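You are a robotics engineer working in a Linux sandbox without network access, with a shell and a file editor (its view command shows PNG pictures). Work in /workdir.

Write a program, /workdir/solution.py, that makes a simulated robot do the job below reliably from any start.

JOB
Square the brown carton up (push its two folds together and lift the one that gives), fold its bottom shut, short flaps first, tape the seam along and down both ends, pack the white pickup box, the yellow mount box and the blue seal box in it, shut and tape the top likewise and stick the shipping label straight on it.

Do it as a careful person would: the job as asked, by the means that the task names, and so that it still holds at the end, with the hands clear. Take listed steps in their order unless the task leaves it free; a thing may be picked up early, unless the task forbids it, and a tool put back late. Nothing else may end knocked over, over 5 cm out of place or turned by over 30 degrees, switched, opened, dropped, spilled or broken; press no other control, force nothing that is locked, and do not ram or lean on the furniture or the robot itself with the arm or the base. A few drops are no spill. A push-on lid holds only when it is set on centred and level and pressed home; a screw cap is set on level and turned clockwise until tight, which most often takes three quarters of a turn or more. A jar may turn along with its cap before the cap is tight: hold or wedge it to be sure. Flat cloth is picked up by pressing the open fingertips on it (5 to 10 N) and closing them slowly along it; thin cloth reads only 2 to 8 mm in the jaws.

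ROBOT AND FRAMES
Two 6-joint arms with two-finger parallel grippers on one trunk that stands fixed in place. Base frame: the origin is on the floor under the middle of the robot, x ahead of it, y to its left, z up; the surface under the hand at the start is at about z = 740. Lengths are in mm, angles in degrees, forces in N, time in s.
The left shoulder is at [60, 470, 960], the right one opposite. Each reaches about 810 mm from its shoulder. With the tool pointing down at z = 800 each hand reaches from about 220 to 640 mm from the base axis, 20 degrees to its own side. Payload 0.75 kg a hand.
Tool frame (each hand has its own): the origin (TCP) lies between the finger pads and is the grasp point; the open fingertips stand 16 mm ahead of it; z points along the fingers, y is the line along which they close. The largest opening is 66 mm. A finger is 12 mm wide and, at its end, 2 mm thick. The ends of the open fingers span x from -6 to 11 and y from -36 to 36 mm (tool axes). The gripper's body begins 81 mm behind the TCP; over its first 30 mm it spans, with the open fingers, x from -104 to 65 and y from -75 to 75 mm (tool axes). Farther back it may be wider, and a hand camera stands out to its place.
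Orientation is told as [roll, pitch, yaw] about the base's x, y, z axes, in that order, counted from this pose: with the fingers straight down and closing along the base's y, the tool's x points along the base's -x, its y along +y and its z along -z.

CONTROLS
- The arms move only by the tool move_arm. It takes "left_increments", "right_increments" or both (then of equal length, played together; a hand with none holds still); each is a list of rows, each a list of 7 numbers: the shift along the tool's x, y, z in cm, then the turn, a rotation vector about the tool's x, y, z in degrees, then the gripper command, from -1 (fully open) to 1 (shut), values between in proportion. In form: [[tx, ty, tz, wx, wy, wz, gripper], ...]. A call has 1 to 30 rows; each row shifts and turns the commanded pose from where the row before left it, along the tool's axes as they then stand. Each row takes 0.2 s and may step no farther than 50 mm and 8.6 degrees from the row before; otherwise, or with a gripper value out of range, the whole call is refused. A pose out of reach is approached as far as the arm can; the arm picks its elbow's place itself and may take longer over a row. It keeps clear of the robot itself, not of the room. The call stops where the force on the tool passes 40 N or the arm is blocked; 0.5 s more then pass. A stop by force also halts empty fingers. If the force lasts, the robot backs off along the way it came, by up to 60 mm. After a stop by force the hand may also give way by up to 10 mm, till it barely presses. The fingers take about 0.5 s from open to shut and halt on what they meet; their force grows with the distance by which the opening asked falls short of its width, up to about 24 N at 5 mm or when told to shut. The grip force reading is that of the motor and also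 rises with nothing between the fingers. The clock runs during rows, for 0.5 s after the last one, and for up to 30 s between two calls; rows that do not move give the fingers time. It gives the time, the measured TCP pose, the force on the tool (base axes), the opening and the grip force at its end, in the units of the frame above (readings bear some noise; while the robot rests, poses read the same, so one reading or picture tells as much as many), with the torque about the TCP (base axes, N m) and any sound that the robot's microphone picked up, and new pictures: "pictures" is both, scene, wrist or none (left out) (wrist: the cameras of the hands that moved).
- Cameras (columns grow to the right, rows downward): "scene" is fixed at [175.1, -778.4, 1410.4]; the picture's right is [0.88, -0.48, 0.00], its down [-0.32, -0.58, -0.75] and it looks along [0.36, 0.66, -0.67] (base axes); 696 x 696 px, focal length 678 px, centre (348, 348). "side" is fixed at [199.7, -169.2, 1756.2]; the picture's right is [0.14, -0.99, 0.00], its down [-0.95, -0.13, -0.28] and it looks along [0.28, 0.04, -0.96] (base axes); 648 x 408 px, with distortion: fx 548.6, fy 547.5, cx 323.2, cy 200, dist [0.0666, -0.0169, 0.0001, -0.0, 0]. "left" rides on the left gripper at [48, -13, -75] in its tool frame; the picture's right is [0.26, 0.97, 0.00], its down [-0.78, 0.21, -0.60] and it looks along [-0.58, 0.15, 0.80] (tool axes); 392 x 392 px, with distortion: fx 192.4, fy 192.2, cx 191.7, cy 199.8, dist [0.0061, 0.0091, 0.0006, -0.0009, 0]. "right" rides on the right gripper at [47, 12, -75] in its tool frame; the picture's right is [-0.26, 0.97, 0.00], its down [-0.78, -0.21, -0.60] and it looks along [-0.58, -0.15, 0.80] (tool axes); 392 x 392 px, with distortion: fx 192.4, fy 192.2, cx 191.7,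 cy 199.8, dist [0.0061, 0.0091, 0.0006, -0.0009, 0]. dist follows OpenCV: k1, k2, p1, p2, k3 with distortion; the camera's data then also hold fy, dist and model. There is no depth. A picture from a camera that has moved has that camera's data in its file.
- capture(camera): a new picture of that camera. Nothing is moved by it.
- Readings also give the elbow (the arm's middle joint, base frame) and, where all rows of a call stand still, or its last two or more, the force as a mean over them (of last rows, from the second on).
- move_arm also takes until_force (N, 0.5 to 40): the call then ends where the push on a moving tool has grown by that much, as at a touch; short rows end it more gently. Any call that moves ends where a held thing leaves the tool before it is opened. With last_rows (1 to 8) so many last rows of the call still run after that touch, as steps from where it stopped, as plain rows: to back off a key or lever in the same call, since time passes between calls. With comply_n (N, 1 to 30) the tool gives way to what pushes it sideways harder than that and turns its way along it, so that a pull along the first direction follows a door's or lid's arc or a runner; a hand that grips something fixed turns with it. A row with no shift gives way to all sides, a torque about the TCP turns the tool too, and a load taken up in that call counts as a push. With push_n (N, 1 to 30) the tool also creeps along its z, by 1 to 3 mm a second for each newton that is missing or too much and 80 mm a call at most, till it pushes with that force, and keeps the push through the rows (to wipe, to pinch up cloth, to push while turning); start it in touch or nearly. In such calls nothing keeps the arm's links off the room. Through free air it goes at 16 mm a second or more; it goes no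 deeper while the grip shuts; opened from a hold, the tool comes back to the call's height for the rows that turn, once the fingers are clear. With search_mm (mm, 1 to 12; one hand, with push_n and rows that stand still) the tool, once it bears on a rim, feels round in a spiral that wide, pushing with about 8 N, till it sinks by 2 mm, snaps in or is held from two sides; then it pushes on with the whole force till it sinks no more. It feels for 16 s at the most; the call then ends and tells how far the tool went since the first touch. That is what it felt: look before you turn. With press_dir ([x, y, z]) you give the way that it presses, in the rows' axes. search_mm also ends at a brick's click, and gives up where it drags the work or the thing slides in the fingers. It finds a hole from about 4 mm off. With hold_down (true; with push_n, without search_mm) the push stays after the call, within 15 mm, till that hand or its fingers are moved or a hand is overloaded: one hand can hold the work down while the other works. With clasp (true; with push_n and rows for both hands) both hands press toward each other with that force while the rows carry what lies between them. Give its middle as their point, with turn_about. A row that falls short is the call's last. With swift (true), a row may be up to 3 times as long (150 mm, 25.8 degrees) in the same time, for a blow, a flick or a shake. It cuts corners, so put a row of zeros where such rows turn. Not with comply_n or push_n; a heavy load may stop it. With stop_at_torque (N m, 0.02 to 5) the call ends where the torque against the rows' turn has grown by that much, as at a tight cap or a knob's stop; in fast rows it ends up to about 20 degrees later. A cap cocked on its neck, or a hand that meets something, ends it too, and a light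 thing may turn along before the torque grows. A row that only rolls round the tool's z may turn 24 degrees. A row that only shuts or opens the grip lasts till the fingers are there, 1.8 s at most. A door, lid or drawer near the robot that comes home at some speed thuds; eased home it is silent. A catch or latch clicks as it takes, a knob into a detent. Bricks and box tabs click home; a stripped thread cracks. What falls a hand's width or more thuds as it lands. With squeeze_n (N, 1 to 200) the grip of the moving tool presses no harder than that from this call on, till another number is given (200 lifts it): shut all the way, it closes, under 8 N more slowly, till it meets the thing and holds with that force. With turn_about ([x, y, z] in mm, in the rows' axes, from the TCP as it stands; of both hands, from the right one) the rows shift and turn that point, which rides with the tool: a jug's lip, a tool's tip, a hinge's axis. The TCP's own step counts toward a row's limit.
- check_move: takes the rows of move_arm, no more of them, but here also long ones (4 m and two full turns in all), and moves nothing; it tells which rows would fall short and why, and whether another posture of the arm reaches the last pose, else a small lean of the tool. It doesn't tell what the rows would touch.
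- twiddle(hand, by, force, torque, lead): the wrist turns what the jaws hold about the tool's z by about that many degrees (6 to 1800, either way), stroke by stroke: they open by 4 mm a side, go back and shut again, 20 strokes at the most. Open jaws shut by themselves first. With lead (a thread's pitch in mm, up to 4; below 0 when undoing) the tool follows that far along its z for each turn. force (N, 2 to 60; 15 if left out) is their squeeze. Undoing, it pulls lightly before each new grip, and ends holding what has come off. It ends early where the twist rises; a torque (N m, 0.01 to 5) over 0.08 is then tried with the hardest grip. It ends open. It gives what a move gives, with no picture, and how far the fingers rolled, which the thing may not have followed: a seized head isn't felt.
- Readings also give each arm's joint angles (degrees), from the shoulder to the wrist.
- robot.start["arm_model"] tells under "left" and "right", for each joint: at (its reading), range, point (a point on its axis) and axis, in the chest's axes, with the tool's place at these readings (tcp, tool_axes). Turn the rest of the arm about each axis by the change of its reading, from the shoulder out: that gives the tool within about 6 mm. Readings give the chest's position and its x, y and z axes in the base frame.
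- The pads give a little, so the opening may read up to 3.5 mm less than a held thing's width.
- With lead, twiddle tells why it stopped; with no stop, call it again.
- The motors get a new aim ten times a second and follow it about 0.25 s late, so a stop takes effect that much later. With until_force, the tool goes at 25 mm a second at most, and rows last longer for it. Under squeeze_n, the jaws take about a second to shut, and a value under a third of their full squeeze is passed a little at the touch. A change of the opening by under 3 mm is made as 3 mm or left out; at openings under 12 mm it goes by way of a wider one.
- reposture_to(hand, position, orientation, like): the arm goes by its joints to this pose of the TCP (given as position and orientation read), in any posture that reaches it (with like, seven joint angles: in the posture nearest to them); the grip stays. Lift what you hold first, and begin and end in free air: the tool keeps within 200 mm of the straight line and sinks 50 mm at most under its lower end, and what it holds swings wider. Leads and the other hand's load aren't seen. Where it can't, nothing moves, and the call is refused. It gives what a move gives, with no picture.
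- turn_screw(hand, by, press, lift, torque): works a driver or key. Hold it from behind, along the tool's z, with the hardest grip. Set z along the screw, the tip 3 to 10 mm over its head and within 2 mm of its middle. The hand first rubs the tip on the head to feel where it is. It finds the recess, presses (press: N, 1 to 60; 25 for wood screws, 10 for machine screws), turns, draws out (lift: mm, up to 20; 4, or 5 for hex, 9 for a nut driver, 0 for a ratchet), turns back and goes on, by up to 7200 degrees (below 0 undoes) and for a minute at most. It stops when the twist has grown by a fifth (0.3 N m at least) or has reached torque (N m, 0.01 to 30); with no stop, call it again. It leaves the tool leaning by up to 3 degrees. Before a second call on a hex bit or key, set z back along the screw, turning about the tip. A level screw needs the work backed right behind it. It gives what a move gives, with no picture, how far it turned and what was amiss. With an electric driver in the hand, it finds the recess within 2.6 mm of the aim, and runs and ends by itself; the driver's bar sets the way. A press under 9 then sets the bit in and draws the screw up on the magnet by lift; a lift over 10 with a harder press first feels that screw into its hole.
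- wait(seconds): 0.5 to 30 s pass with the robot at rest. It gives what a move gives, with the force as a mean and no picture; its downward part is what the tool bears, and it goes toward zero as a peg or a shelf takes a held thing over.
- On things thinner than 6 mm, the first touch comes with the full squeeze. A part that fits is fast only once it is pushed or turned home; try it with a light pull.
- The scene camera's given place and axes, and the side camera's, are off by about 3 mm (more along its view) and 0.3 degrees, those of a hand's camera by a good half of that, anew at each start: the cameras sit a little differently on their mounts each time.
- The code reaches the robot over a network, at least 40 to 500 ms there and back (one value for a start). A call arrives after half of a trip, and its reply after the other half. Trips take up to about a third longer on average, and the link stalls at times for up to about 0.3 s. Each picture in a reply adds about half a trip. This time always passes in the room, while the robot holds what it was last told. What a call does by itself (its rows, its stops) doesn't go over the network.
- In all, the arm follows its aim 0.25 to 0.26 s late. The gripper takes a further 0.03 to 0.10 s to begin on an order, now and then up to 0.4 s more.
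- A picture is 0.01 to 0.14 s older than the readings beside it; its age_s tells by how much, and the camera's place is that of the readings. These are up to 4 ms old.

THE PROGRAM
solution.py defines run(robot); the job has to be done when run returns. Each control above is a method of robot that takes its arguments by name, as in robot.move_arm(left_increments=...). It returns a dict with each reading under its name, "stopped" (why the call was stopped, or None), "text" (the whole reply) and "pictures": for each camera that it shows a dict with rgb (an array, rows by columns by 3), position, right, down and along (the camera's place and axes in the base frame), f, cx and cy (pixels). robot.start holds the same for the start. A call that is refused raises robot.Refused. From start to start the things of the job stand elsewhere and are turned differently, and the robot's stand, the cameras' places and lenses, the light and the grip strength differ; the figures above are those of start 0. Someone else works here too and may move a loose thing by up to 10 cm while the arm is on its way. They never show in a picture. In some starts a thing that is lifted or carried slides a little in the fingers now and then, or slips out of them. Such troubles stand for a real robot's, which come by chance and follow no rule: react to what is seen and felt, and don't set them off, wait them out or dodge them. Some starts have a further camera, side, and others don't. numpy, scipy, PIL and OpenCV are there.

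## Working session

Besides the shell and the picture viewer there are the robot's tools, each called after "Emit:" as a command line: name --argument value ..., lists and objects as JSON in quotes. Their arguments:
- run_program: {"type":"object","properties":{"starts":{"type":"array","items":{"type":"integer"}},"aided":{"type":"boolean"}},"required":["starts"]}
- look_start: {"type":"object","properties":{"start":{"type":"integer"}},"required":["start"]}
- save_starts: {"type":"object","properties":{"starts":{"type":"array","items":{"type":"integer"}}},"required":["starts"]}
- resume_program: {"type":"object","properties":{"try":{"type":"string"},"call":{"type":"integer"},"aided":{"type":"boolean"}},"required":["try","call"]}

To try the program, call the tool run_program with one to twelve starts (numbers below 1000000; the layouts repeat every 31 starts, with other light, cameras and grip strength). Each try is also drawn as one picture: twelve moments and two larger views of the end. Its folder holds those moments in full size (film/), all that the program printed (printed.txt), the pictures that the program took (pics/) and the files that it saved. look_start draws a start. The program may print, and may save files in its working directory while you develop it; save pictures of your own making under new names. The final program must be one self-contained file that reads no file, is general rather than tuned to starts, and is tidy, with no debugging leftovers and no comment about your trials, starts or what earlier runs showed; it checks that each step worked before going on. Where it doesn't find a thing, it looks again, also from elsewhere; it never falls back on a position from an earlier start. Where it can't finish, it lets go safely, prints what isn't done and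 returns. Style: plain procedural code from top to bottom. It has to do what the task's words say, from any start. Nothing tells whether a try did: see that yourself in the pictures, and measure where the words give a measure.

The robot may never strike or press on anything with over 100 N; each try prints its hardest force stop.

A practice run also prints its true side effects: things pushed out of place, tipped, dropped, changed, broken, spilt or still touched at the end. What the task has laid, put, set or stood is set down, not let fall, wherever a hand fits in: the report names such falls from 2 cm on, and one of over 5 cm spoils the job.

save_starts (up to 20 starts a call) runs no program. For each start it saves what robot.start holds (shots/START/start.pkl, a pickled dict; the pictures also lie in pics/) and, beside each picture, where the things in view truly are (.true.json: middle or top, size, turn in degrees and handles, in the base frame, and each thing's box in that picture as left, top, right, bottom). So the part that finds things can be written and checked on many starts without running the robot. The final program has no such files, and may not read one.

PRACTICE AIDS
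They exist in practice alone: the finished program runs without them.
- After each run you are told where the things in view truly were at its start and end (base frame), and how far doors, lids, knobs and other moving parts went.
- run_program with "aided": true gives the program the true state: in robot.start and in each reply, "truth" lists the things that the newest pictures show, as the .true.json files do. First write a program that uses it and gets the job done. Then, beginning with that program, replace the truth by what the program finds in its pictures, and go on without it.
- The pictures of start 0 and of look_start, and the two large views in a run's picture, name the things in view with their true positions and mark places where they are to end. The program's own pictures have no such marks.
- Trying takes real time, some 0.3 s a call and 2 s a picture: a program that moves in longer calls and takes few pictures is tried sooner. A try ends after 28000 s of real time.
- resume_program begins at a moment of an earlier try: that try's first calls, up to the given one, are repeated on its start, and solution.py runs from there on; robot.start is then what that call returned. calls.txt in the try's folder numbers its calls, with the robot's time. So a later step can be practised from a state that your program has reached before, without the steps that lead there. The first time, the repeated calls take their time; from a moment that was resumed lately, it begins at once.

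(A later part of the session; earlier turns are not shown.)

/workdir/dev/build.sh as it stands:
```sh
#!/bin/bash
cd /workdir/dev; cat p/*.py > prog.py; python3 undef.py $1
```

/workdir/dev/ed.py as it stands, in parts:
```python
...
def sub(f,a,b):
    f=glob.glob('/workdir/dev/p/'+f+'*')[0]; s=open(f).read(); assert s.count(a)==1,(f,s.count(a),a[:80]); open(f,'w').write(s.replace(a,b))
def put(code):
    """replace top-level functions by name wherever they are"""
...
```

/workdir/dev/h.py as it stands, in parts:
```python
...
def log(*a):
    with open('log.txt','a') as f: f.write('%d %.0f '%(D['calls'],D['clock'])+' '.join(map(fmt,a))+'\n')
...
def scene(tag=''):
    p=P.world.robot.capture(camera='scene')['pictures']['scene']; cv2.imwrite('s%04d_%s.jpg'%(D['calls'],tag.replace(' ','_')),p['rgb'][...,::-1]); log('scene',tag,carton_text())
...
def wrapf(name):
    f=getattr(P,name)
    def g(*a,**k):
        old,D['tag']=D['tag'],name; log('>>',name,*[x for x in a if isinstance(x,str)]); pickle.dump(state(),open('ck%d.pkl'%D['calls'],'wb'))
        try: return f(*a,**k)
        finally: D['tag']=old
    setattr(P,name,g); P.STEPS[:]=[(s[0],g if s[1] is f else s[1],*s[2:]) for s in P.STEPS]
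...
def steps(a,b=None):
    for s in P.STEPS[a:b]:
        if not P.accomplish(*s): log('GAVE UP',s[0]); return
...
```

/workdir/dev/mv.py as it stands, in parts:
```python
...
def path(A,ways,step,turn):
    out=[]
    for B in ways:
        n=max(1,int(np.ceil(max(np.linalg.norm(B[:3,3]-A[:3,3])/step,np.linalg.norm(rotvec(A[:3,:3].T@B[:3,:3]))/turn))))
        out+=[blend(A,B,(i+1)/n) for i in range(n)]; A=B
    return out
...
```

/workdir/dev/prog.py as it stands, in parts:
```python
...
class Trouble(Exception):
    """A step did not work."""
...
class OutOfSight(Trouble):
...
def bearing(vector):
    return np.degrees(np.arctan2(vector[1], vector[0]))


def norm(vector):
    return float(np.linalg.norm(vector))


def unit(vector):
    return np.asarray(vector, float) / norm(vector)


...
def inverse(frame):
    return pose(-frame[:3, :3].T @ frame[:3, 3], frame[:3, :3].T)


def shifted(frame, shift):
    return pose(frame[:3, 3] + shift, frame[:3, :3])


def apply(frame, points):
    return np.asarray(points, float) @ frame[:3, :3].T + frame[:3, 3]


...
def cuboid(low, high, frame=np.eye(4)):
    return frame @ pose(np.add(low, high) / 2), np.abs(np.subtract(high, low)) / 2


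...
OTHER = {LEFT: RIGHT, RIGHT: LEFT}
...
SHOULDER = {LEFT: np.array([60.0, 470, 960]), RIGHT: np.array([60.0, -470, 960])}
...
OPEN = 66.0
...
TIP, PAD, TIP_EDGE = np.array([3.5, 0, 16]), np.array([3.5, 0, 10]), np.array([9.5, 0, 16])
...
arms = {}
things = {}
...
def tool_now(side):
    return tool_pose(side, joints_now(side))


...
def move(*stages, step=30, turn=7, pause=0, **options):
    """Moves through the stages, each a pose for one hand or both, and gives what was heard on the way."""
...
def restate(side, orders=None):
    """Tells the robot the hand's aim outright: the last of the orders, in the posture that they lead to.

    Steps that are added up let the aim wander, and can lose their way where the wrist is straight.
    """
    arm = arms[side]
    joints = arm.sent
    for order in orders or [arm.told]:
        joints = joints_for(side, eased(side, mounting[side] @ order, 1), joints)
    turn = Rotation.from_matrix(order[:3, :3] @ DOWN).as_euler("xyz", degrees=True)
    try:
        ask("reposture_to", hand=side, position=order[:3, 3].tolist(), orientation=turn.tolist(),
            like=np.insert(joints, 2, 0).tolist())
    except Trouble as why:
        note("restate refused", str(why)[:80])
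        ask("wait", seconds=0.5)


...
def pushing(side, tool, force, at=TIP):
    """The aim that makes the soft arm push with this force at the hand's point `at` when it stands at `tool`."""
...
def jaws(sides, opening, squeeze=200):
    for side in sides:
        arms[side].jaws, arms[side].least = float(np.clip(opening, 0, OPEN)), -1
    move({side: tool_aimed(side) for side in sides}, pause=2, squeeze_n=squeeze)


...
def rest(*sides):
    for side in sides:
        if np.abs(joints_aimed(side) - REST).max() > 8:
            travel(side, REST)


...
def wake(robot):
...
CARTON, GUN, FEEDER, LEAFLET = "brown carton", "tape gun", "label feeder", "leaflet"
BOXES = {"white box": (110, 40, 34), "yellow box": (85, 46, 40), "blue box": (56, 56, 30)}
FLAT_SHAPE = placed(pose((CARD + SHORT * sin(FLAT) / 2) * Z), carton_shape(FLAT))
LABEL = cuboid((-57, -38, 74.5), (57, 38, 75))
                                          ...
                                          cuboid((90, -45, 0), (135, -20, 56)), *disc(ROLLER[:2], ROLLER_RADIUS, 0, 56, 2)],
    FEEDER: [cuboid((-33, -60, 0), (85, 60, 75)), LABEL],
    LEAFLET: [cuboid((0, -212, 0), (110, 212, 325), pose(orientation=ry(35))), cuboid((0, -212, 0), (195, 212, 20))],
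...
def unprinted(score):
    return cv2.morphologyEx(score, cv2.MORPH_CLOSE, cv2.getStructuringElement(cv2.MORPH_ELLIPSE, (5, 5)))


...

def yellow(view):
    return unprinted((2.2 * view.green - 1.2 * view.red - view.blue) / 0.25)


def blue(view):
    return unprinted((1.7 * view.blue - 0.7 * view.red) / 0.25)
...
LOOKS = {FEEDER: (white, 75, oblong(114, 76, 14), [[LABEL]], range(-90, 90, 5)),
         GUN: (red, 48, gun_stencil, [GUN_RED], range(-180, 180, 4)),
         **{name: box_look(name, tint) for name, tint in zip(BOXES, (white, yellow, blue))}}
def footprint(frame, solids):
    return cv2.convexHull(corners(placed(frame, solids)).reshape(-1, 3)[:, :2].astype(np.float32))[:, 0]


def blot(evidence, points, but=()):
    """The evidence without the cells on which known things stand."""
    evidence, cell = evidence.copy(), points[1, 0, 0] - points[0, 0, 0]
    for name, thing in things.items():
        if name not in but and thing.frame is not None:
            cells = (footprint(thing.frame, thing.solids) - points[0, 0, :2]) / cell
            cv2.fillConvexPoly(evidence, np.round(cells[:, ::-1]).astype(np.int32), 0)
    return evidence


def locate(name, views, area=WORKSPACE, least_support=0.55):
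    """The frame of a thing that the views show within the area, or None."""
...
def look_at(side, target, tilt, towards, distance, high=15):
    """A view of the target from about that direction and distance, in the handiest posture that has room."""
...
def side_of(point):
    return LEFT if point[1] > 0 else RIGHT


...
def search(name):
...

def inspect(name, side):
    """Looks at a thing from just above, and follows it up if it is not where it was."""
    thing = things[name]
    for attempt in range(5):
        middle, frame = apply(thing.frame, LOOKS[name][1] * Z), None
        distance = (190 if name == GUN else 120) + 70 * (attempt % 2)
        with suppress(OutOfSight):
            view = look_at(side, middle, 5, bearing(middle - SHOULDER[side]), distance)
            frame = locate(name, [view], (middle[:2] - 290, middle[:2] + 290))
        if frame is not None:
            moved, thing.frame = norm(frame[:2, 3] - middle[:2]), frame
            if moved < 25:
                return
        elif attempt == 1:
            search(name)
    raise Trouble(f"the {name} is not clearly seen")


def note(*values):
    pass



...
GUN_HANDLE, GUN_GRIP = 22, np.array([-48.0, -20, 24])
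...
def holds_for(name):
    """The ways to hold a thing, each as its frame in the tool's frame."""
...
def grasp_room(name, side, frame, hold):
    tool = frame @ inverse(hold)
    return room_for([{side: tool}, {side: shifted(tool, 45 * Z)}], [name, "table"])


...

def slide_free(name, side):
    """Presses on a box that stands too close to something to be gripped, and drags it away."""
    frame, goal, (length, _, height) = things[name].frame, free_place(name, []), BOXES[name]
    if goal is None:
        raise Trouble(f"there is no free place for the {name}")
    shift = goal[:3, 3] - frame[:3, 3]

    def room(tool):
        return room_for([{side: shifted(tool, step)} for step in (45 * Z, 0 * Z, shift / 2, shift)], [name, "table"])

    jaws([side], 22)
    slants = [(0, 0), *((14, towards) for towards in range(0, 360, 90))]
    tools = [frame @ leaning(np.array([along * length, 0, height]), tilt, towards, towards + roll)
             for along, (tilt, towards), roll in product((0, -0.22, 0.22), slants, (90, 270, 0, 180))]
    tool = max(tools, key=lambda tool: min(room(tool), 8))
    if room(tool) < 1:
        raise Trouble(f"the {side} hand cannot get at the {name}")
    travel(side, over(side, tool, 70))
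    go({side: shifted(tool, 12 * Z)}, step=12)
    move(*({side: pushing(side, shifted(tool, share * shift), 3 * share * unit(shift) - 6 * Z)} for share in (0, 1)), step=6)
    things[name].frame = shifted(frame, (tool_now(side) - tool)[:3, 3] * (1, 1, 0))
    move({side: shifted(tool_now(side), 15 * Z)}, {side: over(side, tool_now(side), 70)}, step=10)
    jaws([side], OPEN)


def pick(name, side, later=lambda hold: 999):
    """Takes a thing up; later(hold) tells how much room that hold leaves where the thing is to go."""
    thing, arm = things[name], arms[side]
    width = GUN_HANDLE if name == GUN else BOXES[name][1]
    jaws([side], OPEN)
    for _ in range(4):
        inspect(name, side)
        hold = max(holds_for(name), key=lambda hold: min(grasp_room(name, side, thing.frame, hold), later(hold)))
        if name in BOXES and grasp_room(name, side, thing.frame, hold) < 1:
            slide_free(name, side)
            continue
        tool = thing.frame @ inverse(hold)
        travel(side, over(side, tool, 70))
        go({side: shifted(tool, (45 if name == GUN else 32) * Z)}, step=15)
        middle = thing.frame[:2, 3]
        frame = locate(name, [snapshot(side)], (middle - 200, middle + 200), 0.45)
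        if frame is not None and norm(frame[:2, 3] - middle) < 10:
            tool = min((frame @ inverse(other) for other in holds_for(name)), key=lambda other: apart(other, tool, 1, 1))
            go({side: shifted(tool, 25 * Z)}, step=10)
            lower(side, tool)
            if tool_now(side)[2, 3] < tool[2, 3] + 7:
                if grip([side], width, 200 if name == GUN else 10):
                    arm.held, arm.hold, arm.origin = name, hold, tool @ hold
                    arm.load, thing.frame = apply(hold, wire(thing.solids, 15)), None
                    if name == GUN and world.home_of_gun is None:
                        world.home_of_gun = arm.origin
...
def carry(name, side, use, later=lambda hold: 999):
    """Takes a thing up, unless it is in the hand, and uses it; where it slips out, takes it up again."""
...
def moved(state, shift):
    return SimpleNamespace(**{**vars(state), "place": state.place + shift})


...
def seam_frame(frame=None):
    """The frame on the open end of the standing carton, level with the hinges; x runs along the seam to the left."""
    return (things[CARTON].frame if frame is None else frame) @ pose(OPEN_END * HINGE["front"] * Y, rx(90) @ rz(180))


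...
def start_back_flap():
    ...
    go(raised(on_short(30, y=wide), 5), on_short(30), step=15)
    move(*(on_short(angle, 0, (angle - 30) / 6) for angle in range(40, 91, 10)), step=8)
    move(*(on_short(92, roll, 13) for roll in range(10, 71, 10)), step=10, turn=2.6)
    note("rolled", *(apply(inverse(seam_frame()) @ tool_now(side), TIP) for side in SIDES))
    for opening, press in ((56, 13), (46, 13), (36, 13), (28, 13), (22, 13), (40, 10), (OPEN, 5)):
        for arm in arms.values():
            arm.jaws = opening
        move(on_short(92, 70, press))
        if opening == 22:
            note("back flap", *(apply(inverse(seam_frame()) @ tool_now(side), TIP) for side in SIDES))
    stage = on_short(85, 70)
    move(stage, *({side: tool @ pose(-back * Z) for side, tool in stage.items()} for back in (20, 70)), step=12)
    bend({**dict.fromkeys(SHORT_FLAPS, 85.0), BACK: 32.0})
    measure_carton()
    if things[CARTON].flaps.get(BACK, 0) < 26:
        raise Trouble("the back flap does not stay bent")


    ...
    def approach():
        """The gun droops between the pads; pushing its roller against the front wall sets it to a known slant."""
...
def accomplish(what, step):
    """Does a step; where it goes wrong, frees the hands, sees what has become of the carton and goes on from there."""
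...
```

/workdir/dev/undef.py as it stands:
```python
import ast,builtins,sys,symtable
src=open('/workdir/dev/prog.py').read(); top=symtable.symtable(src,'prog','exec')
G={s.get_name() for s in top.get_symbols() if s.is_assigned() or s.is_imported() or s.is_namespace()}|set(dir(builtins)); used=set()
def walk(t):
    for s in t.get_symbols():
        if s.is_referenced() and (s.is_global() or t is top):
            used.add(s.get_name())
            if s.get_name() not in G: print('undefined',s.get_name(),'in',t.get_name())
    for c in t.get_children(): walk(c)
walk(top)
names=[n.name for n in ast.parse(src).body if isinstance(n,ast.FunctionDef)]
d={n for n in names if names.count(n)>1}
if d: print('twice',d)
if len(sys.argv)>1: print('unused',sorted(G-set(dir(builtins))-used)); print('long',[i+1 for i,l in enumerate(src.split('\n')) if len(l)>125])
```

```bash
cd /workdir/dev; cat ed.py; cat > /tmp/e.py <<'E'
from ed import *
sub('1a','''    FEEDER: [cuboid((-33, -60, 0), (85, 60, 75)), LABEL],''','''    FEEDER: [cuboid((-33, -60, 0), (85, 60, 75)), cuboid((-57, -38, 0), (57, 38, 75))],''')
sub('2','''def yellow(view):
    return unprinted((2.2 * view.green - 1.2 * view.red - view.blue) / 0.25)
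''','''def yellow(view):
    red, green, blue = np.moveaxis(view.colour, 2, 0)
    bleached = np.minimum((green - blue - 10) / 20, (green - red + 20) / 10)
    return unprinted(np.maximum((2.2 * view.green - 1.2 * view.red - view.blue) / 0.25, np.minimum(bleached, 1.2)))
''')
put('''def inspect(name, side):
    """Looks at a thing from just above, or from elsewhere if glare hides it, and follows it up if it has been moved."""
    thing, ways = things[name], ((5, 0, 0), (30, 0, 60), (28, 80, 40), (28, -80, 40), (-15, 0, 80))
    for attempt, (tilt, turn, back) in enumerate(2 * ways):
        if attempt == len(ways):
            search(name)
        for _ in range(3):
            middle, frame = apply(thing.frame, LOOKS[name][1] * Z), None
            with suppress(OutOfSight):
                view = look_at(side, middle, tilt, bearing(middle - SHOULDER[side]) + turn, back + 120 + 70 * (name == GUN))
                frame = locate(name, [view], (middle[:2] - 290, middle[:2] + 290))
            if frame is None:
                break
            thing.frame = frame
            if norm(frame[:2, 3] - middle[:2]) < 25:
                return
    raise Trouble(f"the {name} is not clearly seen")
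''')
sub('4','''    thing, arm = things[name], arms[side]
    width = GUN_HANDLE if name == GUN else BOXES[name][1]
    jaws([side], OPEN)
    for _ in range(4):''','''    thing, arm, last_place = things[name], arms[side], np.zeros(2)
    width = GUN_HANDLE if name == GUN else BOXES[name][1]
    jaws([side], OPEN)
    for _ in range(5):''')
sub('4','thing.frame, hold) < 1:','thing.frame, hold) < 3:')
sub('4','''0.45)
        if frame is not None and''','''0.45)
        # Glare can hide it from here; then it is enough that it has stayed where it was at the last approach.
        frame, last_place = thing.frame if frame is None and norm(middle - last_place) < 8 else frame, middle
        if frame is not None and''')
E
PYTHONPATH=. python3 /tmp/e.py; ./build.sh; (python3 t_loc.py 0 > /tmp/l0 & python3 t_loc.py 1 > /tmp/l1; wait); cat /tmp/l0 /tmp/l1
```

```text
import re,glob
def sub(f,a,b):
    f=glob.glob('/workdir/dev/p/'+f+'*')[0]; s=open(f).read(); assert s.count(a)==1,(f,s.count(a),a[:80]); open(f,'w').write(s.replace(a,b))
def put(code):
    """replace top-level functions by name wherever they are"""
    for part in re.split(r'\n\n\n(?=def )',code.strip('\n')):
        name=re.match(r'def (\w+)',part).group(1); hit=0
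        for f in sorted(glob.glob('/workdir/dev/p/*.py')):
            s=open(f).read(); m=re.search(r'^def %s\(.*?\n(?=\n*(?:[^\s)]|\Z))'%name,s,re.S|re.M)
            if m: open(f,'w').write(s[:m.start()]+part.rstrip('\n')+'\n'+s[m.end():]); hit+=1; last=f; prev=name
        if not hit:
            s=open(last).read(); m=re.search(r'^def %s\(.*?\n(?=\n*(?:[^\s)]|\Z))'%prev,s,re.S|re.M); open(last,'w').write(s[:m.end()]+'\n\n'+part.rstrip('\n')+'\n'+s[m.end():]); prev=name
def drop(name):
    for f in sorted(glob.glob('/workdir/dev/p/*.py')):
        s=open(f).read(); m=re.search(r'^def %s\(.*?\n(?=[^\s)]|\Z)'%name,s,re.S|re.M)
        if m: open(f,'w').write(s[:m.start()]+s[m.end():])
082_start0 l 1.77 [-6.  2. -0.] t 1.31 [-2.  1. -0.] w 1.63 [-6.  3. -0.] y 1.50 [-3.  2. -0.] b 1.55 [-3.  2. -0.] 11s
082_start12 l 1.69 [ 2. -2.  0.] t 1.33 [ 4.  1. -0.] w 1.62 [ 2.  1. -1.] y 1.16 [ 3. -0. -1.] b 1.12 [ 2. -2.  0.] 11s
082_start24 l 1.76 [-10.  -1.  -0.] t 1.39 [-2. -4. -1.] w 1.71 [-8. -1. -0.] y 1.35 [-3. -5.  1.] b 1.62 [-3. -3. -1.] 10s
082_start7 l 1.70 [5. 2. 0.] t 1.27 [ 3.  3. -0.] w 1.58 [6. 2. 1.] y 0.85 [-17. -20.  74.] b 1.61 [2. 1. 1.] 10s
088_start18 l 1.74 [-0.  0. -0.] t 1.14 [ 5.  1. -1.] w 1.59 [0. 3. 0.] y 1.11 [4. 0. 1.] b 1.22 [ 1.  2. -3.] 12s
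088_start20 l 1.55 [-2. -2. -1.] t 1.36 [ 3. -1. -0.] w 1.22 [-0. -2.  0.] y 1.40 [ 1. -1. -0.] b 1.35 [ 2. -1. -1.] 11s
088_start23 l 1.69 [-0.  1. -0.] t 1.15 [ 3.  1. -0.] w 1.33 [ 1.  2. -1.] y 1.08 [-0.  1.  1.] b 1.17 [ 0. -3. -1.] 11s
088_start26 l 1.66 [-3. -2. -0.] t 1.57 [-1. -1. -0.] w 1.64 [-3. -1.  0.] y 1.45 [-2. -2. -0.] b 1.75 [-3. -2. -0.] 10s
088_start30 l 1.70 [ 2. -1. -0.] t 1.22 [ 8. -2. -1.] w 1.65 [2. 1. 0.] y 1.18 [ 6. -2.  1.] b 1.44 [ 5. -1.  0.] 12s
088_start7 l 1.70 [5. 3. 0.] t 1.27 [ 2.  3. -0.] w 1.60 [6. 2. 1.] y 0.84 [-17. -23.  77.] b 1.61 [2. 1. 1.] 11s
090_start14 l 1.65 [7. 4. 0.] t 1.31 [ 7.  4. -1.] w 1.68 [8. 3. 0.] y 1.16 [6. 3. 1.] b 1.42 [ 7.  3. -0.] 16s
090_start17 l 1.58 [-6. -0.  0.] t 1.25 [-3. -1. -1.] w 1.59 [-6.  0.  0.] y 1.20 [-6. -0.  1.] b 1.20 [-6.  0. -0.] 16s
      127 y 1.11 [-5. -1.  1.] 172 y None 219 b 0.97 [-27.   6.  -2.]
090_start19 l 1.67 [2. 7. 0.] t 1.26 [-2.  7. -0.] w 1.58 [3. 6. 0.] y 1.33 [-4.  4. -1.] b 1.53 [-3.  4.  1.] 12s
090_start23 l 1.68 [-0.  2. -0.] t 1.23 [ 3.  1. -0.] w 1.43 [ 1.  2. -0.] y 1.33 [-1.  0. -0.] b 1.12 [-0.  0. -1.] 12s
090_start29 l 1.73 [3. 5. 1.] t 1.27 [ 0.  6. -0.] w 1.66 [3. 4. 0.] y 1.30 [-1.  4.  1.] b 1.54 [-0.  3.  0.] 13s
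090_start7 l 1.72 [5. 3. 0.] t 1.33 [2. 3. 0.] w 1.66 [5. 2. 1.] y 1.40 [-1.  1.  0.] b 1.57 [1. 1. 1.] 12s
082_start10 l 1.79 [3. 7. 1.] t 1.26 [-5.  7.  0.] w 1.69 [5. 5. 1.] y 1.30 [-5.  4.  1.] b 1.44 [-5.  5.  1.] 13s
      617 b None 621 b 1.42 [-13.  11.  -0.]
082_start21 l 1.76 [ 8.  0. -0.] t 1.17 [13.  2. -1.] w 1.62 [ 8.  1. -0.] y 1.33 [11.  1.  1.] b 1.48 [11.  1. -0.] 11s
      86 t 1.66 [13.  1. -0.] 90 t 1.55 [14. -1. -0.] 112 y None 116 y None 525 t 1.54 [14.  0. -1.]
082_start3 l 1.75 [ 5. -1.  0.] t 1.30 [6. 0. 0.] w 1.63 [ 4. -1.  0.] y 1.33 [ 4. -2. -0.] b 1.56 [ 4. -0.  0.] 9s
088_start15 l 1.78 [2. 3. 1.] t 1.09 [-1.  3.  0.] w 1.64 [2. 1. 0.] y 1.22 [-2.  0.  1.] b 1.12 [-2. -0.  0.] 10s
088_start2 l 1.75 [ 2.  1. -0.] t 1.16 [ 5.  2. -1.] w 1.60 [ 2.  4. -0.] y 1.12 [ 1.  1. -0.] b 1.32 [ 1.  2. -1.] 11s
088_start22 l 1.75 [ 3. -2. -0.] t 1.27 [ 6. -0. -1.] w 1.49 [ 1. -0.  0.] y 1.27 [ 4. -1. -0.] b 1.33 [ 3. -1. -0.] 11s
      592 w None 596 w 0.84 [12. -5. -1.]
088_start25 l 1.72 [-6. -2. -0.] t 1.39 [-1. -1. -0.] w 1.63 [-7. -0. -1.] y 1.39 [-3.  1.  0.] b 1.44 [-4. -2. -0.] 11s
088_start28 l 1.81 [ 0. -1. -0.] t 1.40 [ 7.  1. -1.] w 1.71 [ 1. -0.  0.] y 1.39 [ 5.  1. -0.] b 1.59 [ 4.  0. -1.] 11s
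088_start5 l 1.76 [0. 5. 0.] t 1.14 [-0.  5. -0.] w 1.60 [ 1.  5. -0.] y 1.35 [-2.  2. -0.] b 1.27 [-0.  5.  0.] 14s
090_start13 l 1.67 [-9. -6. -1.] t 1.21 [ 8. -6. -1.] w 1.60 [-9. -4. -1.] y 1.37 [ 3. -4. -2.] b 1.47 [ 1. -4. -1.] 12s
090_start16 l 1.72 [ 5.  5. -0.] t 1.34 [3. 5. 1.] w 1.44 [6. 3. 1.] y 1.47 [0. 3. 1.] b 1.65 [2. 2. 1.] 13s
090_start18 l 1.77 [-0. -0. -0.] t 1.20 [ 5.  2. -1.] w 1.60 [ 1.  2. -0.] y 1.16 [4. 1. 1.] b 1.28 [ 2.  2. -1.] 12s
090_start22 l 1.71 [ 3. -2. -0.] t 1.30 [ 6. -1. -1.] w 1.50 [ 2. -1.  0.] y 1.36 [ 5. -1.  0.] b 1.41 [ 3. -1. -1.] 11s
090_start27 l 1.77 [-4. -1. -0.] t 1.22 [ 1.  3. -1.] w 1.62 [-5.  0. -1.] y 1.33 [-1.  3. -1.] b 1.71 [-2.  2.  0.] 9s
      638 b 1.14 [ 13. -17.   0.]
090_start6 l 1.74 [-6.  1. -0.] t 1.29 [-2.  0.  0.] w 1.45 [-5.  1. -0.] y 1.24 [-6. -0. -0.] b 1.49 [-6.  0. -0.] 10s
```

```bash
cd /workdir
cat > solution.py <<'E'
import sys; sys.path.insert(0,'/workdir/dev')
from h import *
wrapf('slide_free')
@guard
def run(robot):
    P.wake(robot); steps(0,1)
    for name in P.BOXES:
        t=P.things[name]; side=P.side_of(t.frame[:2,3]); l,w,h=P.BOXES[name]
        room=max(P.grasp_room(name,side,t.frame,x) for x in P.holds_for(name)); log('room',name,float(room))
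        if room>3:
            s=1 if name!='yellow box' else -1
            fake=[P.cuboid((-50,s*(w/2+6),0),(50,s*(w/2+50),60),t.frame)]
            if l==w: fake+=[P.cuboid((l/2+6,-50,0),(l/2+50,50,60),t.frame)]
            P.things['fake']=P.SimpleNamespace(frame=np.eye(4),solids=fake)
        def step():
            P.rest(P.OTHER[side]); P.carry(name,side,lambda:P.put(side,P.arms[side].origin))
        P.accomplish(name,step); P.things.pop('fake',None); scene(name)
E
```

```text
(no output)
```

Emit:
run_program --starts '[18,17,9]' --aided true

```text
start 18: the program ran to its end; ended at 999 s after 575 calls; force stops 0; side effects: none; picture: runs/091_start18/film.png
truly, at the start (base frame, mm): brown carton middle [345.0, -29.0, 742.0], turned -75.0 degrees; white pickup box middle [321.0, -395.0, 757.0], turned -105.0 degrees; brown carton inside top [302.0, -40.0, 818.0], turned -75.0 degrees; yellow mount box middle [346.0, 365.0, 760.0], turned -126.0 degrees; blue seal box middle [357.0, 181.0, 755.0], turned -74.0 degrees; shipping label middle [413.0, -402.0, 815.0], turned -85.0 degrees; brown carton right wall middle [393.0, -208.0, 744.0], turned to 2.0 degrees (shut 90.0, open 0.0); brown carton right bottom flap middle [310.0, -230.0, 744.0], turned to -0.0 degrees (shut 90.0, open 0.0); brown carton back wall middle [384.0, -174.0, 751.0], turned to 178.0 degrees (shut 90.0, open 0.0); brown carton back bottom flap middle [298.0, -197.0, 751.0], turned to 0.0 degrees (shut 90.0, open 0.0); label feeder middle [438.0, -400.0, 777.0], turned -85.0 degrees; brown carton back top flap middle [470.0, -151.0, 751.0], turned to 0.0 degrees (shut 90.0, open 0.0); brown carton left wall middle [337.0, 5.0, 748.0], turned to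 2.0 degrees (shut 90.0, open 0.0); brown carton left top flap middle [419.0, 27.0, 748.0], turned to 0.0 degrees (shut 90.0, open 0.0); brown carton left bottom flap middle [254.0, -17.0, 748.0], turned to 0.0 degrees (shut 90.0, open 0.0); brown carton front top flap middle [431.0, -6.0, 742.0], turned to 0.0 degrees (shut 90.0, open 0.0)
truly, at the end (base frame, mm): brown carton middle [345.0, -29.0, 742.0], turned -75.0 degrees; white pickup box middle [295.0, -452.0, 757.0], turned -105.0 degrees; brown carton inside top [302.0, -40.0, 818.0], turned -75.0 degrees; yellow mount box middle [329.0, 394.0, 760.0], turned -122.0 degrees; blue seal box middle [357.0, 181.0, 755.0], turned -74.0 degrees; shipping label middle [413.0, -402.0, 815.0], turned -85.0 degrees; brown carton back bottom flap middle [298.0, -197.0, 751.0], turned to 0.0 degrees (shut 90.0, open 0.0); brown carton right bottom flap middle [310.0, -230.0, 744.0], turned to -0.0 degrees (shut 90.0, open 0.0); brown carton back wall middle [384.0, -174.0, 751.0], turned to 178.0 degrees (shut 90.0, open 0.0); brown carton right wall middle [393.0, -208.0, 744.0], turned to 2.0 degrees (shut 90.0, open 0.0); brown carton back top flap middle [470.0, -151.0, 751.0], turned to 0.0 degrees (shut 90.0, open 0.0); brown carton front bottom flap middle [260.0, -52.0, 742.0], turned to 0.0 degrees (shut 90.0, open 0.0); label feeder middle [438.0, -400.0, 777.0], turned -85.0 degrees; brown carton left bottom flap middle [254.0, -17.0, 748.0], turned to 0.0 degrees (shut 90.0, open 0.0); brown carton left wall middle [337.0, 5.0, 748.0], turned to 2.0 degrees (shut 90.0, open 0.0); brown carton front top flap middle [431.0, -6.0, 742.0], turned to 0.0 degrees (shut 90.0, open 0.0)
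truly, parts that move: brown carton right wall turns from 90 (shut) to 0 (open) degrees: 2 at the start, 2 to 2 on the way, 2 at the end; brown carton right bottom flap turns from 90 (shut) to 0 (open) degrees: -0 at the start, -0 to -0 on the way, -0 at the end; brown carton back wall turns from 90 (shut) to 0 (open) degrees: 178 at the start, 178 to 178 on the way, 178 at the end; brown carton back bottom flap turns from 90 (shut) to 0 (open) degrees: 0 at the start, 0 to 0 on the way, 0 at the end; brown carton back top flap turns from 90 (shut) to 0 (open) degrees: 0 at the start, 0 to 0 on the way, 0 at the end; brown carton left wall turns from 90 (shut) to 0 (open) degrees: 2 at the start, 2 to 2 on the way, 2 at the end; brown carton left top flap turns from 90 (shut) to 0 (open) degrees: 0 at the start, 0 to 0 on the way, 0 at the end; brown carton left bottom flap turns from 90 (shut) to 0 (open) degrees: 0 at the start, 0 to 0 on the way, 0 at the end

start 17: the program ran to its end; ended at 1025 s after 553 calls; force stops 0; side effects: none; picture: runs/091_start17/film.png
truly, at the start (base frame, mm): brown carton middle [421.0, -64.0, 742.0], turned -65.0 degrees; white pickup box middle [322.0, -371.0, 757.0], turned -96.0 degrees; brown carton inside top [381.0, -83.0, 818.0], turned -65.0 degrees; yellow mount box middle [380.0, 226.0, 760.0], turned -128.0 degrees; blue seal box middle [306.0, 120.0, 755.0], turned -23.0 degrees; shipping label middle [552.0, -402.0, 815.0], turned -125.0 degrees; label feeder middle [574.0, -417.0, 777.0], turned -125.0 degrees; brown carton right bottom flap middle [423.0, -268.0, 744.0], turned to -0.0 degrees (shut 90.0, open 0.0); brown carton back bottom flap middle [405.0, -238.0, 751.0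], turned to 0.0 degrees (shut 90.0, open 0.0); brown carton left wall middle [406.0, -32.0, 748.0], turned to 2.0 degrees (shut 90.0, open 0.0); brown carton right wall middle [500.0, -232.0, 744.0], turned to 2.0 degrees (shut 90.0, open 0.0); brown carton left bottom flap middle [329.0, -69.0, 748.0], turned to 0.0 degrees (shut 90.0, open 0.0); brown carton left top flap middle [483.0, 4.0, 748.0], turned to 0.0 degrees (shut 90.0, open 0.0); brown carton back wall middle [485.0, -200.0, 751.0], turned to 178.0 degrees (shut 90.0, open 0.0); brown carton front bottom flap middle [341.0, -102.0, 742.0], turned to 0.0 degrees (shut 90.0, open 0.0); brown carton front top flap middle [501.0, -26.0, 742.0], turned to 0.0 degrees (shut 90.0, open 0.0)
truly, at the end (base frame, mm): brown carton middle [421.0, -64.0, 742.0], turned -65.0 degrees; white pickup box middle [356.0, -420.0, 757.0], turned -96.0 degrees; brown carton inside top [381.0, -83.0, 818.0], turned -65.0 degrees; yellow mount box middle [360.0, 257.0, 760.0], turned -131.0 degrees; blue seal box middle [306.0, 120.0, 755.0], turned -23.0 degrees; shipping label middle [552.0, -402.0, 815.0], turned -125.0 degrees; brown carton back bottom flap middle [405.0, -238.0, 751.0], turned to 0.0 degrees (shut 90.0, open 0.0); brown carton right bottom flap middle [423.0, -268.0, 744.0], turned to -0.0 degrees (shut 90.0, open 0.0); brown carton front bottom flap middle [341.0, -102.0, 742.0], turned to 0.0 degrees (shut 90.0, open 0.0); brown carton left bottom flap middle [329.0, -69.0, 748.0], turned to 0.0 degrees (shut 90.0, open 0.0); brown carton back wall middle [485.0, -200.0, 751.0], turned to 178.0 degrees (shut 90.0, open 0.0); brown carton right wall middle [500.0, -232.0, 744.0], turned to 2.0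 degrees (shut 90.0, open 0.0); brown carton left wall middle [406.0, -32.0, 748.0], turned to 2.0 degrees (shut 90.0, open 0.0); brown carton back top flap middle [565.0, -162.0, 751.0], turned to 0.0 degrees (shut 90.0, open 0.0); brown carton right top flap middle [577.0, -195.0, 744.0], turned to -0.0 degrees (shut 90.0, open 0.0); brown carton front top flap middle [501.0, -26.0, 742.0], turned to 0.0 degrees (shut 90.0, open 0.0)
truly, parts that move: brown carton right bottom flap turns from 90 (shut) to 0 (open) degrees: -0 at the start, -0 to -0 on the way, -0 at the end; brown carton back bottom flap turns from 90 (shut) to 0 (open) degrees: 0 at the start, 0 to 0 on the way, 0 at the end; brown carton left wall turns from 90 (shut) to 0 (open) degrees: 2 at the start, 2 to 2 on the way, 2 at the end; brown carton right wall turns from 90 (shut) to 0 (open) degrees: 2 at the start, 2 to 2 on the way, 2 at the end; brown carton left bottom flap turns from 90 (shut) to 0 (open) degrees: 0 at the start, 0 to 0 on the way, 0 at the end; brown carton left top flap turns from 90 (shut) to 0 (open) degrees: 0 at the start, 0 to 0 on the way, 0 at the end; brown carton back wall turns from 90 (shut) to 0 (open) degrees: 178 at the start, 178 to 178 on the way, 178 at the end; brown carton front bottom flap turns from 90 (shut) to 0 (open) degrees: 0 at the start, 0 to 0 on the way, 0 at the end

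start 9: the program ran to its end; ended at 912 s after 564 calls; force stops 0; side effects: none; picture: runs/091_start9/film.png
truly, at the start (base frame, mm): brown carton middle [402.0, -1.0, 742.0], turned -88.0 degrees; white pickup box middle [359.0, -340.0, 757.0], turned -74.0 degrees; brown carton inside top [358.0, -3.0, 818.0], turned -88.0 degrees; yellow mount box middle [294.0, 331.0, 760.0], turned 106.0 degrees; blue seal box middle [379.0, 214.0, 755.0], turned -120.0 degrees; shipping label middle [485.0, -380.0, 815.0], turned -99.0 degrees; brown carton left bottom flap middle [316.0, 30.0, 748.0], turned to 0.0 degrees (shut 90.0, open 0.0); brown carton left wall middle [401.0, 34.0, 748.0], turned to 2.0 degrees (shut 90.0, open 0.0); brown carton front bottom flap middle [313.0, -5.0, 742.0], turned to 0.0 degrees (shut 90.0, open 0.0); brown carton back bottom flap middle [320.0, -155.0, 751.0], turned to 0.0 degrees (shut 90.0, open 0.0); brown carton left top flap middle [486.0, 37.0, 748.0], turned to 0.0 degrees (shut 90.0, open 0.0); brown carton back wall middle [408.0, -151.0, 751.0], turned to 178.0 degrees (shut 90.0, open 0.0); brown carton front top flap middle [491.0, 2.0, 742.0], turned to 0.0 degrees (shut 90.0, open 0.0); brown carton back top flap middle [497.0, -148.0, 751.0], turned to 0.0 degrees (shut 90.0, open 0.0); red tape gun middle [516.0, 339.0, 769.0], turned -82.0 degrees; leaflet middle [675.0, -55.0, 873.0], turned -94.0 degrees
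truly, at the end (base frame, mm): brown carton middle [402.0, -1.0, 742.0], turned -88.0 degrees; white pickup box middle [326.0, -380.0, 757.0], turned -74.0 degrees; brown carton inside top [358.0, -3.0, 818.0], turned -88.0 degrees; yellow mount box middle [325.0, 324.0, 760.0], turned 114.0 degrees; blue seal box middle [379.0, 214.0, 755.0], turned -120.0 degrees; shipping label middle [485.0, -380.0, 815.0], turned -99.0 degrees; brown carton back bottom flap middle [320.0, -155.0, 751.0], turned to 0.0 degrees (shut 90.0, open 0.0); brown carton back wall middle [408.0, -151.0, 751.0], turned to 178.0 degrees (shut 90.0, open 0.0); brown carton back top flap middle [497.0, -148.0, 751.0], turned to 0.0 degrees (shut 90.0, open 0.0); brown carton front bottom flap middle [313.0, -5.0, 742.0], turned to 0.0 degrees (shut 90.0, open 0.0); label feeder middle [511.0, -384.0, 777.0], turned -99.0 degrees; brown carton left bottom flap middle [316.0, 30.0, 748.0], turned to 0.0 degrees (shut 90.0, open 0.0); brown carton left wall middle [401.0, 34.0, 748.0], turned to 2.0 degrees (shut 90.0, open 0.0); brown carton front top flap middle [491.0, 2.0, 742.0], turned to 0.0 degrees (shut 90.0, open 0.0)
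truly, parts that move: brown carton left bottom flap turns from 90 (shut) to 0 (open) degrees: 0 at the start, 0 to 0 on the way, 0 at the end; brown carton left wall turns from 90 (shut) to 0 (open) degrees: 2 at the start, 2 to 2 on the way, 2 at the end; brown carton front bottom flap turns from 90 (shut) to 0 (open) degrees: 0 at the start, 0 to 0 on the way, 0 at the end; brown carton back bottom flap turns from 90 (shut) to 0 (open) degrees: 0 at the start, 0 to 0 on the way, 0 at the end; brown carton left top flap turns from 90 (shut) to 0 (open) degrees: 0 at the start, 0 to 0 on the way, 0 at the end; brown carton back wall turns from 90 (shut) to 0 (open) degrees: 178 at the start, 178 to 178 on the way, 178 at the end; brown carton front top flap turns from 90 (shut) to 0 (open) degrees: 0 at the start, 0 to 0 on the way, 0 at the end; brown carton back top flap turns from 90 (shut) to 0 (open) degrees: 0 at the start, 0 to 0 on the way, 0 at the end
```

```bash
cd /workdir; dev/l 091_start18 . 200 | awk '$1>84' | head -70; dev/l 091_start9 'SAY|slide|room' 30
```

```text
== 091_start18
87 181 white box [322 -394 75] 2 err [1 1 0]
92 190 yellow box [349 366 54] 2 err [3 1 0]
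95 193 blue box [359 183 16] 2 err [2 2 -0]
95 193 room white box -14
97 198 >> pick white box right
101 203 white box [321 -394 75] 2 err [0 1 0]
101 203 >> slide_free white box right
113 230 white box [306 -433 75] 2 err [1 -0 0]
116 233 white box [307 -432 75] 2 err [2 1 0]
116 233 >> slide_free white box right
127 256 white box [304 -437 75] 2 err [-0 0 0]
130 259 white box [304 -437 75] 2 err [-0 0 -0]
130 259 >> slide_free white box right
140 276 white box [296 -452 75] 2 err [-0 0 -0]
144 284 white box [296 -451 75] 2 err [0 1 0]
148 292 >> put right
155 302 scene white box true [364 -102 -75] z746 sk2 
155 302 room yellow box 65
157 309 >> pick yellow box left
161 314 yellow box [350 366 54] 2 err [4 1 0]
161 314 >> slide_free yellow box left
171 332 yellow box [333 396 58] 2 err [4 1 0]
175 339 yellow box [333 396 57] 2 err [4 1 -1]
181 349 >> put left
188 358 scene yellow box true [365 -101 -75] z747 sk2 
188 358 room blue box 50
188 358 >> pick blue box left
192 363 blue box [0 0 0] 0.00 err [-357 -181 -16]
195 367 blue box [0 0 0] 0.00 err [-357 -181 -16]
198 372 blue box [0 0 0] 0.00 err [-357 -181 -16]
201 377 blue box [0 0 0] 0.00 err [-357 -181 -16]
204 381 blue box [0 0 0] 0.00 err [-357 -181 -16]
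204 381 >> search blue box
240 453 blue box [0 0 0] 0.00 err [-357 -181 -16]
273 497 blue box [0 0 0] 0.00 err [-357 -181 -16]
273 497 SAY Could not blue box: the blue box is not in sight. [('step', 16), ('carry', 1258), ('pick', 1219), ('inspect', 1140), ('search', 1132)]
274 497 scene trouble true [365 -101 -75] z746 sk2 
274 497 >> free_hands
288 523 brown carton [365 -100 -76 3] 1.23 true [365 -101 -75] z746 sk2 
288 523 >> pick blue box left
292 528 blue box [0 0 0] 0.00 err [-357 -181 -16]
295 532 blue box [0 0 0] 0.00 err [-357 -181 -16]
298 537 blue box [0 0 0] 0.00 err [-357 -181 -16]
301 545 blue box [0 0 0] 0.00 err [-357 -181 -16]
304 550 blue box [0 0 0] 0.00 err [-357 -181 -16]
304 550 >> search blue box
340 620 blue box [0 0 0] 0.00 err [-357 -181 -16]
373 664 blue box [0 0 0] 0.00 err [-357 -181 -16]
373 664 SAY Could not blue box: the blue box is not in sight. [('step', 16), ('carry', 1258), ('pick', 1219), ('inspect', 1140), ('search', 1132)]
374 664 scene trouble true [365 -101 -75] z746 sk2 
374 664 >> free_hands
388 690 brown carton [365 -100 -76 3] 1.23 true [365 -101 -75] z746 sk2 
388 690 >> pick blue box left
392 695 blue box [0 0 0] 0.00 err [-357 -181 -16]
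395 699 blue box [0 0 0] 0.00 err [-357 -181 -16]
398 704 blue box [0 0 0] 0.00 err [-357 -181 -16]
401 712 blue box [0 0 0] 0.00 err [-357 -181 -16]
404 716 blue box [0 0 0] 0.00 err [-357 -181 -16]
404 716 >> search blue box
440 787 blue box [0 0 0] 0.00 err [-357 -181 -16]
473 831 blue box [0 0 0] 0.00 err [-357 -181 -16]
473 831 SAY Could not blue box: the blue box is not in sight. [('step', 16), ('carry', 1258), ('pick', 1219), ('inspect', 1140), ('search', 1132)]
474 831 scene trouble true [365 -101 -75] z746 sk2 
474 831 >> free_hands
488 856 brown carton [366 -100 -76 3] 1.23 true [365 -101 -75] z746 sk2 
488 856 >> pick blue box left
492 861 blue box [0 0 0] 0.00 err [-357 -181 -16]
495 866 blue box [0 0 0] 0.00 err [-357 -181 -16]
498 870 blue box [0 0 0] 0.00 err [-357 -181 -16]
== 091_start9
97 187 room white box 19
103 196 >> slide_free white box right
130 250 room yellow box 46
136 260 >> slide_free yellow box left
156 298 SAY Taking it up again: the yellow box slipped out of the left hand. [('pick', 1241), ('move', 385), ('check_grips', 295)]
177 322 room blue box 43
262 450 SAY Could not blue box: the blue box is not in sight. [('step', 16), ('carry', 1258), ('pick', 1219), ('inspect', 1140), ('search', 1132)]
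362 604 SAY Could not blue box: the blue box is not in sight. [('step', 16), ('carry', 1258), ('pick', 1219), ('inspect', 1140), ('search', 1132)]
462 757 SAY Could not blue box: the blue box is not in sight. [('step', 16), ('carry', 1258), ('pick', 1219), ('inspect', 1140), ('search', 1132)]
562 911 SAY Could not blue box: the blue box is not in sight. [('step', 16), ('carry', 1258), ('pick', 1219), ('inspect', 1140), ('search', 1132)]
```

```bash
cd /workdir/dev; cat > /tmp/e.py <<'E'
from ed import *
put('''def blot(evidence, points, but=()):
    """The evidence without the cells on which known things stand."""
    evidence, cell = evidence.copy(), points[1, 0, 0] - points[0, 0, 0]
    for name, thing in things.items():
        if name not in but and thing.frame is not None:
            for part in [thing.solids] if name == CARTON else ([solid] for solid in thing.solids):
                cells = (footprint(thing.frame, part) - points[0, 0, :2]) / cell
                cv2.fillConvexPoly(evidence, np.round(cells[:, ::-1]).astype(np.int32), 0)
    return evidence
''')
sub('4','''    move(*({side: pushing(side, shifted(tool, share * shift), 3 * share * unit(shift) - 6 * Z)} for share in (0, 1)), step=6)
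    things[name].frame = shifted(frame, (tool_now(side) - tool)[:3, 3] * (1, 1, 0))
''','''    move({side: pushing(side, tool, -6 * Z)}, step=6)
    aim = shift
    for _ in range(2):
        move({side: pushing(side, shifted(tool, aim), 3 * unit(shift) - 6 * Z)}, step=6)
        slid = (tool_now(side) - tool)[:3, 3] * (1, 1, 0)
        aim = aim + np.clip(shift - slid, -20, 20)
    things[name].frame = shifted(frame, slid)
''')
sub('4','for _ in range(5):\n        inspect','for _ in range(6):\n        inspect')
sub('1_0','''    except Trouble as why:
        note("restate refused", str(why)[:80])
''','''    except Trouble:
''')
sub('6','''        if opening == 22:
            note("back flap", *(apply(inverse(seam_frame()) @ tool_now(side), TIP) for side in SIDES))
''','')
E
PYTHONPATH=. python3 /tmp/e.py; ./build.sh x; cat undef.py; grep -n "note(" prog.py | cut -c1-110; awk 'length>120' prog.py | wc -l; which pyflakes flake8 ruff pycodestyle
```

```text
unused ['box_look', 'run', 'standing']
long [510, 691, 731, 807, 824, 1036, 1359, 1499, 1539, 1541, 1646, 1652, 1686]
import ast,builtins,sys,symtable
src=open('/workdir/dev/prog.py').read(); top=symtable.symtable(src,'prog','exec')
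G={s.get_name() for s in top.get_symbols() if s.is_assigned() or s.is_imported() or s.is_namespace()}|set(dir(builtins)); used=set()
def walk(t):
    for s in t.get_symbols():
        if s.is_referenced() and (s.is_global() or t is top):
            used.add(s.get_name())
            if s.get_name() not in G: print('undefined',s.get_name(),'in',t.get_name())
    for c in t.get_children(): walk(c)
walk(top)
names=[n.name for n in ast.parse(src).body if isinstance(n,ast.FunctionDef)]
d={n for n in names if names.count(n)>1}
if d: print('twice',d)
if len(sys.argv)>1: print('unused',sorted(G-set(dir(builtins))-used)); print('long',[i+1 for i,l in enumerate(src.split('\n')) if len(l)>125])
394:            note("short", short, done, len(orders))
976:    note(name, np.array(max(found)[1:]) if found else np.zeros(3), max(found)[0] if found else 0.0)
1078:    note(LEAFLET, place, merit)
1101:    note("calibrated", place, support)
1154:def note(*values):
1394:    note(CARTON, [*state.place, state.skew, *(a for a in state.flaps.values() if a < 75)], merit)
1485:        note("squeeze", push, *tips)
1497:    note("floor", *floor.values())
1540:    note("overbent", apply(inverse(fold) @ tool_now(RIGHT), TIP))
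1729:    note("rolled", *(apply(inverse(seam_frame()) @ tool_now(side), TIP) for side in SIDES))
1791:    note("back flap down", apply(inverse(seam) @ tool_now(RIGHT), TIP), apply(inverse(seam) @ back_flap(9
1808:    note("long flaps", *heights)
1814:    note("held", apply(inverse(seam) @ tool_now(RIGHT), TIP_EDGE))
1864:            note("roller", point, reached, lag, sounds[-1])
1960:    note("tape", " ".join(f"{100 * value:.0f}" for value in np.fmin(*contrast)))
2065:    note("packed", apply(inverse(tool), tool_now(side)[:3, 3]))
2118:    note("label way", tilt, world.aside, merit(tilt, world.aside))
2124:    note("peeled")
2150:    note("laid")
2161:    note("label", place, merit)
2220:            note("plan", round(edge), world.spot, start, world.flat_place, world.dodge)
30which: no pyflakes in (/usr/local/sbin:/usr/local/bin:/usr/sbin:/usr/bin:/sbin:/bin)
which: no flake8 in (/usr/local/sbin:/usr/local/bin:/usr/sbin:/usr/bin:/sbin:/bin)
which: no ruff in (/usr/local/sbin:/usr/local/bin:/usr/sbin:/usr/bin:/sbin:/bin)
which: no pycodestyle in (/usr/local/sbin:/usr/local/bin:/usr/sbin:/usr/bin:/sbin:/bin)
```

```bash
cd /workdir/dev; awk 'length>120 {print NR": "$0}' prog.py
```

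```text
217:     bend, roll, spin = np.degrees(np.arccos(np.clip(m[0, 0], -1, 1))), bearing((-m[2, 0], m[1, 0])), bearing(m[0, :0:-1])
256: FIXTURES = {"stand": cuboid((-420, -700, 735), (178, 700, 835)), "table": cuboid((-500, -1500, 640), (1500, 1500, TABLE))}
510:     for tree, points, thickness in ((far_hand, hand, 0), (far_hand, links, 30), (far_links, hand, 30), (far_links, links, 60)):
563:     move(*({side: tool_pose(side, joints)} for a, b in zip(best, best[1:]) for joints in between(a, b)), step=46, turn=8.2)
604:     """Walls and flaps; skew is the angle between the walls and flaps gives the angle of each (wall, end) that is bent."""
682:                                           cuboid((90, -45, 0), (135, -20, 56)), *disc(ROLLER[:2], ROLLER_RADIUS, 0, 56, 2)],
690: FINGER_SHADE = np.array([(x, y, z) for z, xs, thickness in ((17, (-7, 11), 4), (-20, (-21, 20), 20), (-50, (-34, 31), 28),
691:                                                             (-62, (-30, 30), 28)) for x in xs for y in (-1, thickness)], float)
731:     view.rgb = cv2.undistort(np.ascontiguousarray(picture["rgb"]), matrix, np.asarray(picture.get("dist", np.zeros(5)), float))
807:     ahead, behind = (sum(sample(filled, (pixels + way * step * normals) * 2 + 0.5, 0, 1) for step in (0.9, 4)) > 0 for way in (1, -1))
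822:     fall = gaussian_filter(-2 * np.gradient(sample(score, lines), axis=1), (0, 1)) * (sample(view.hidden, lines, 0, 1) == 0)
824:     peak[:, 2:-2] = (fall[:, 2:-2] >= fall[:, 1:-3]) & (fall[:, 2:-2] > fall[:, 3:-1]) & (fall[:, 3:-1] != 0) & (fall[:, 1:-3] != 0)
895:         agreement = cv2.filter2D(evidence.astype(np.float32), -1, kernel.astype(np.float32), borderType=cv2.BORDER_CONSTANT)
1036:     place, merit = best_place(evidence, points, oblong(LONG + SHORT, 2 * (HINGE["front"] + FLAP), 40), 290, range(-180, 0, 4))
1144:                 view = look_at(side, middle, tilt, bearing(middle - SHOULDER[side]) + turn, back + 120 + 70 * (name == GUN))
1237:             tool = min((frame @ inverse(other) for other in holds_for(name)), key=lambda other: apart(other, tool, 1, 1))
1359:     """Fits the carton's place, its skew and its bent flaps to the views, from a state on. Gives the merit and the new state."""
1405:     return {side: eased(side, frame @ leaning((SIGN[side] * spacing, -spacing / 4, 3.4 * CARD), 0, 90 + 20 * SIGN[side]))
1430:     solids, edges, choice = obstacles([CARTON, "table", "stand", *but]), wire(FLAT_SHAPE[::3] + FLAT_SHAPE[1::3], 40), []
1471:     """Squeezes the flat carton between its two folds, lifts the right one and swings it up, sliding it to the middle."""
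1499:         span = [squeeze(width + 2 * out, 0, part * push, 2.5, -out) for out, part in ((7, 0), (0, 0.25), (0, 0.6), (0, 1))][-1]
1509:         move(*({RIGHT: at_right_fold(fold, slide + LONG + out, z)} for out, z in ((15, 150), (45, 165), (60, 200))), step=6)
1539:     move(*(fork(skew, tilt, 58 - (skew - 90) / 5, push=2, press=6) for skew, tilt in ((110, 18), (125, 15), (139, 11))), step=8)
1541:     move(*(fork(skew, tilt, 50, lift) for skew, tilt, lift in ((135, 14, 12), (120, 24, 16), (100, 30, 20), (80, 30, 25))), step=8)
1646:     leans = {side: max(choice, key=lambda lean: room(side, lean)) for side, choice in ((LEFT, (34, 42, 26)), (RIGHT, (56, 48)))}
1652:     move(*(astride(share, push=squeeze) for share in shares(int(norm((goal - start) * (1, 1, 3)) / 15) + 1)), step=15, pause=2)
1686:         stage[side] = pushing(side, seam @ pose(point * (-way, 1, 1) - orientation @ finger, orientation), -press * Z, finger)
1779:         return {RIGHT: pushing(RIGHT, fork_at(seam, point, finger=OPEN / 2), seam[:3, :3] @ (push * inward + brace * Y))}
1791:     note("back flap down", apply(inverse(seam) @ tool_now(RIGHT), TIP), apply(inverse(seam) @ back_flap(90)[RIGHT], TIP))
2003:         stage = {side: frame @ aimed(-way * (LONG / 2 + CARD + out) * X, way * X, way * Y) for side, way in SIGN.items()}
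```

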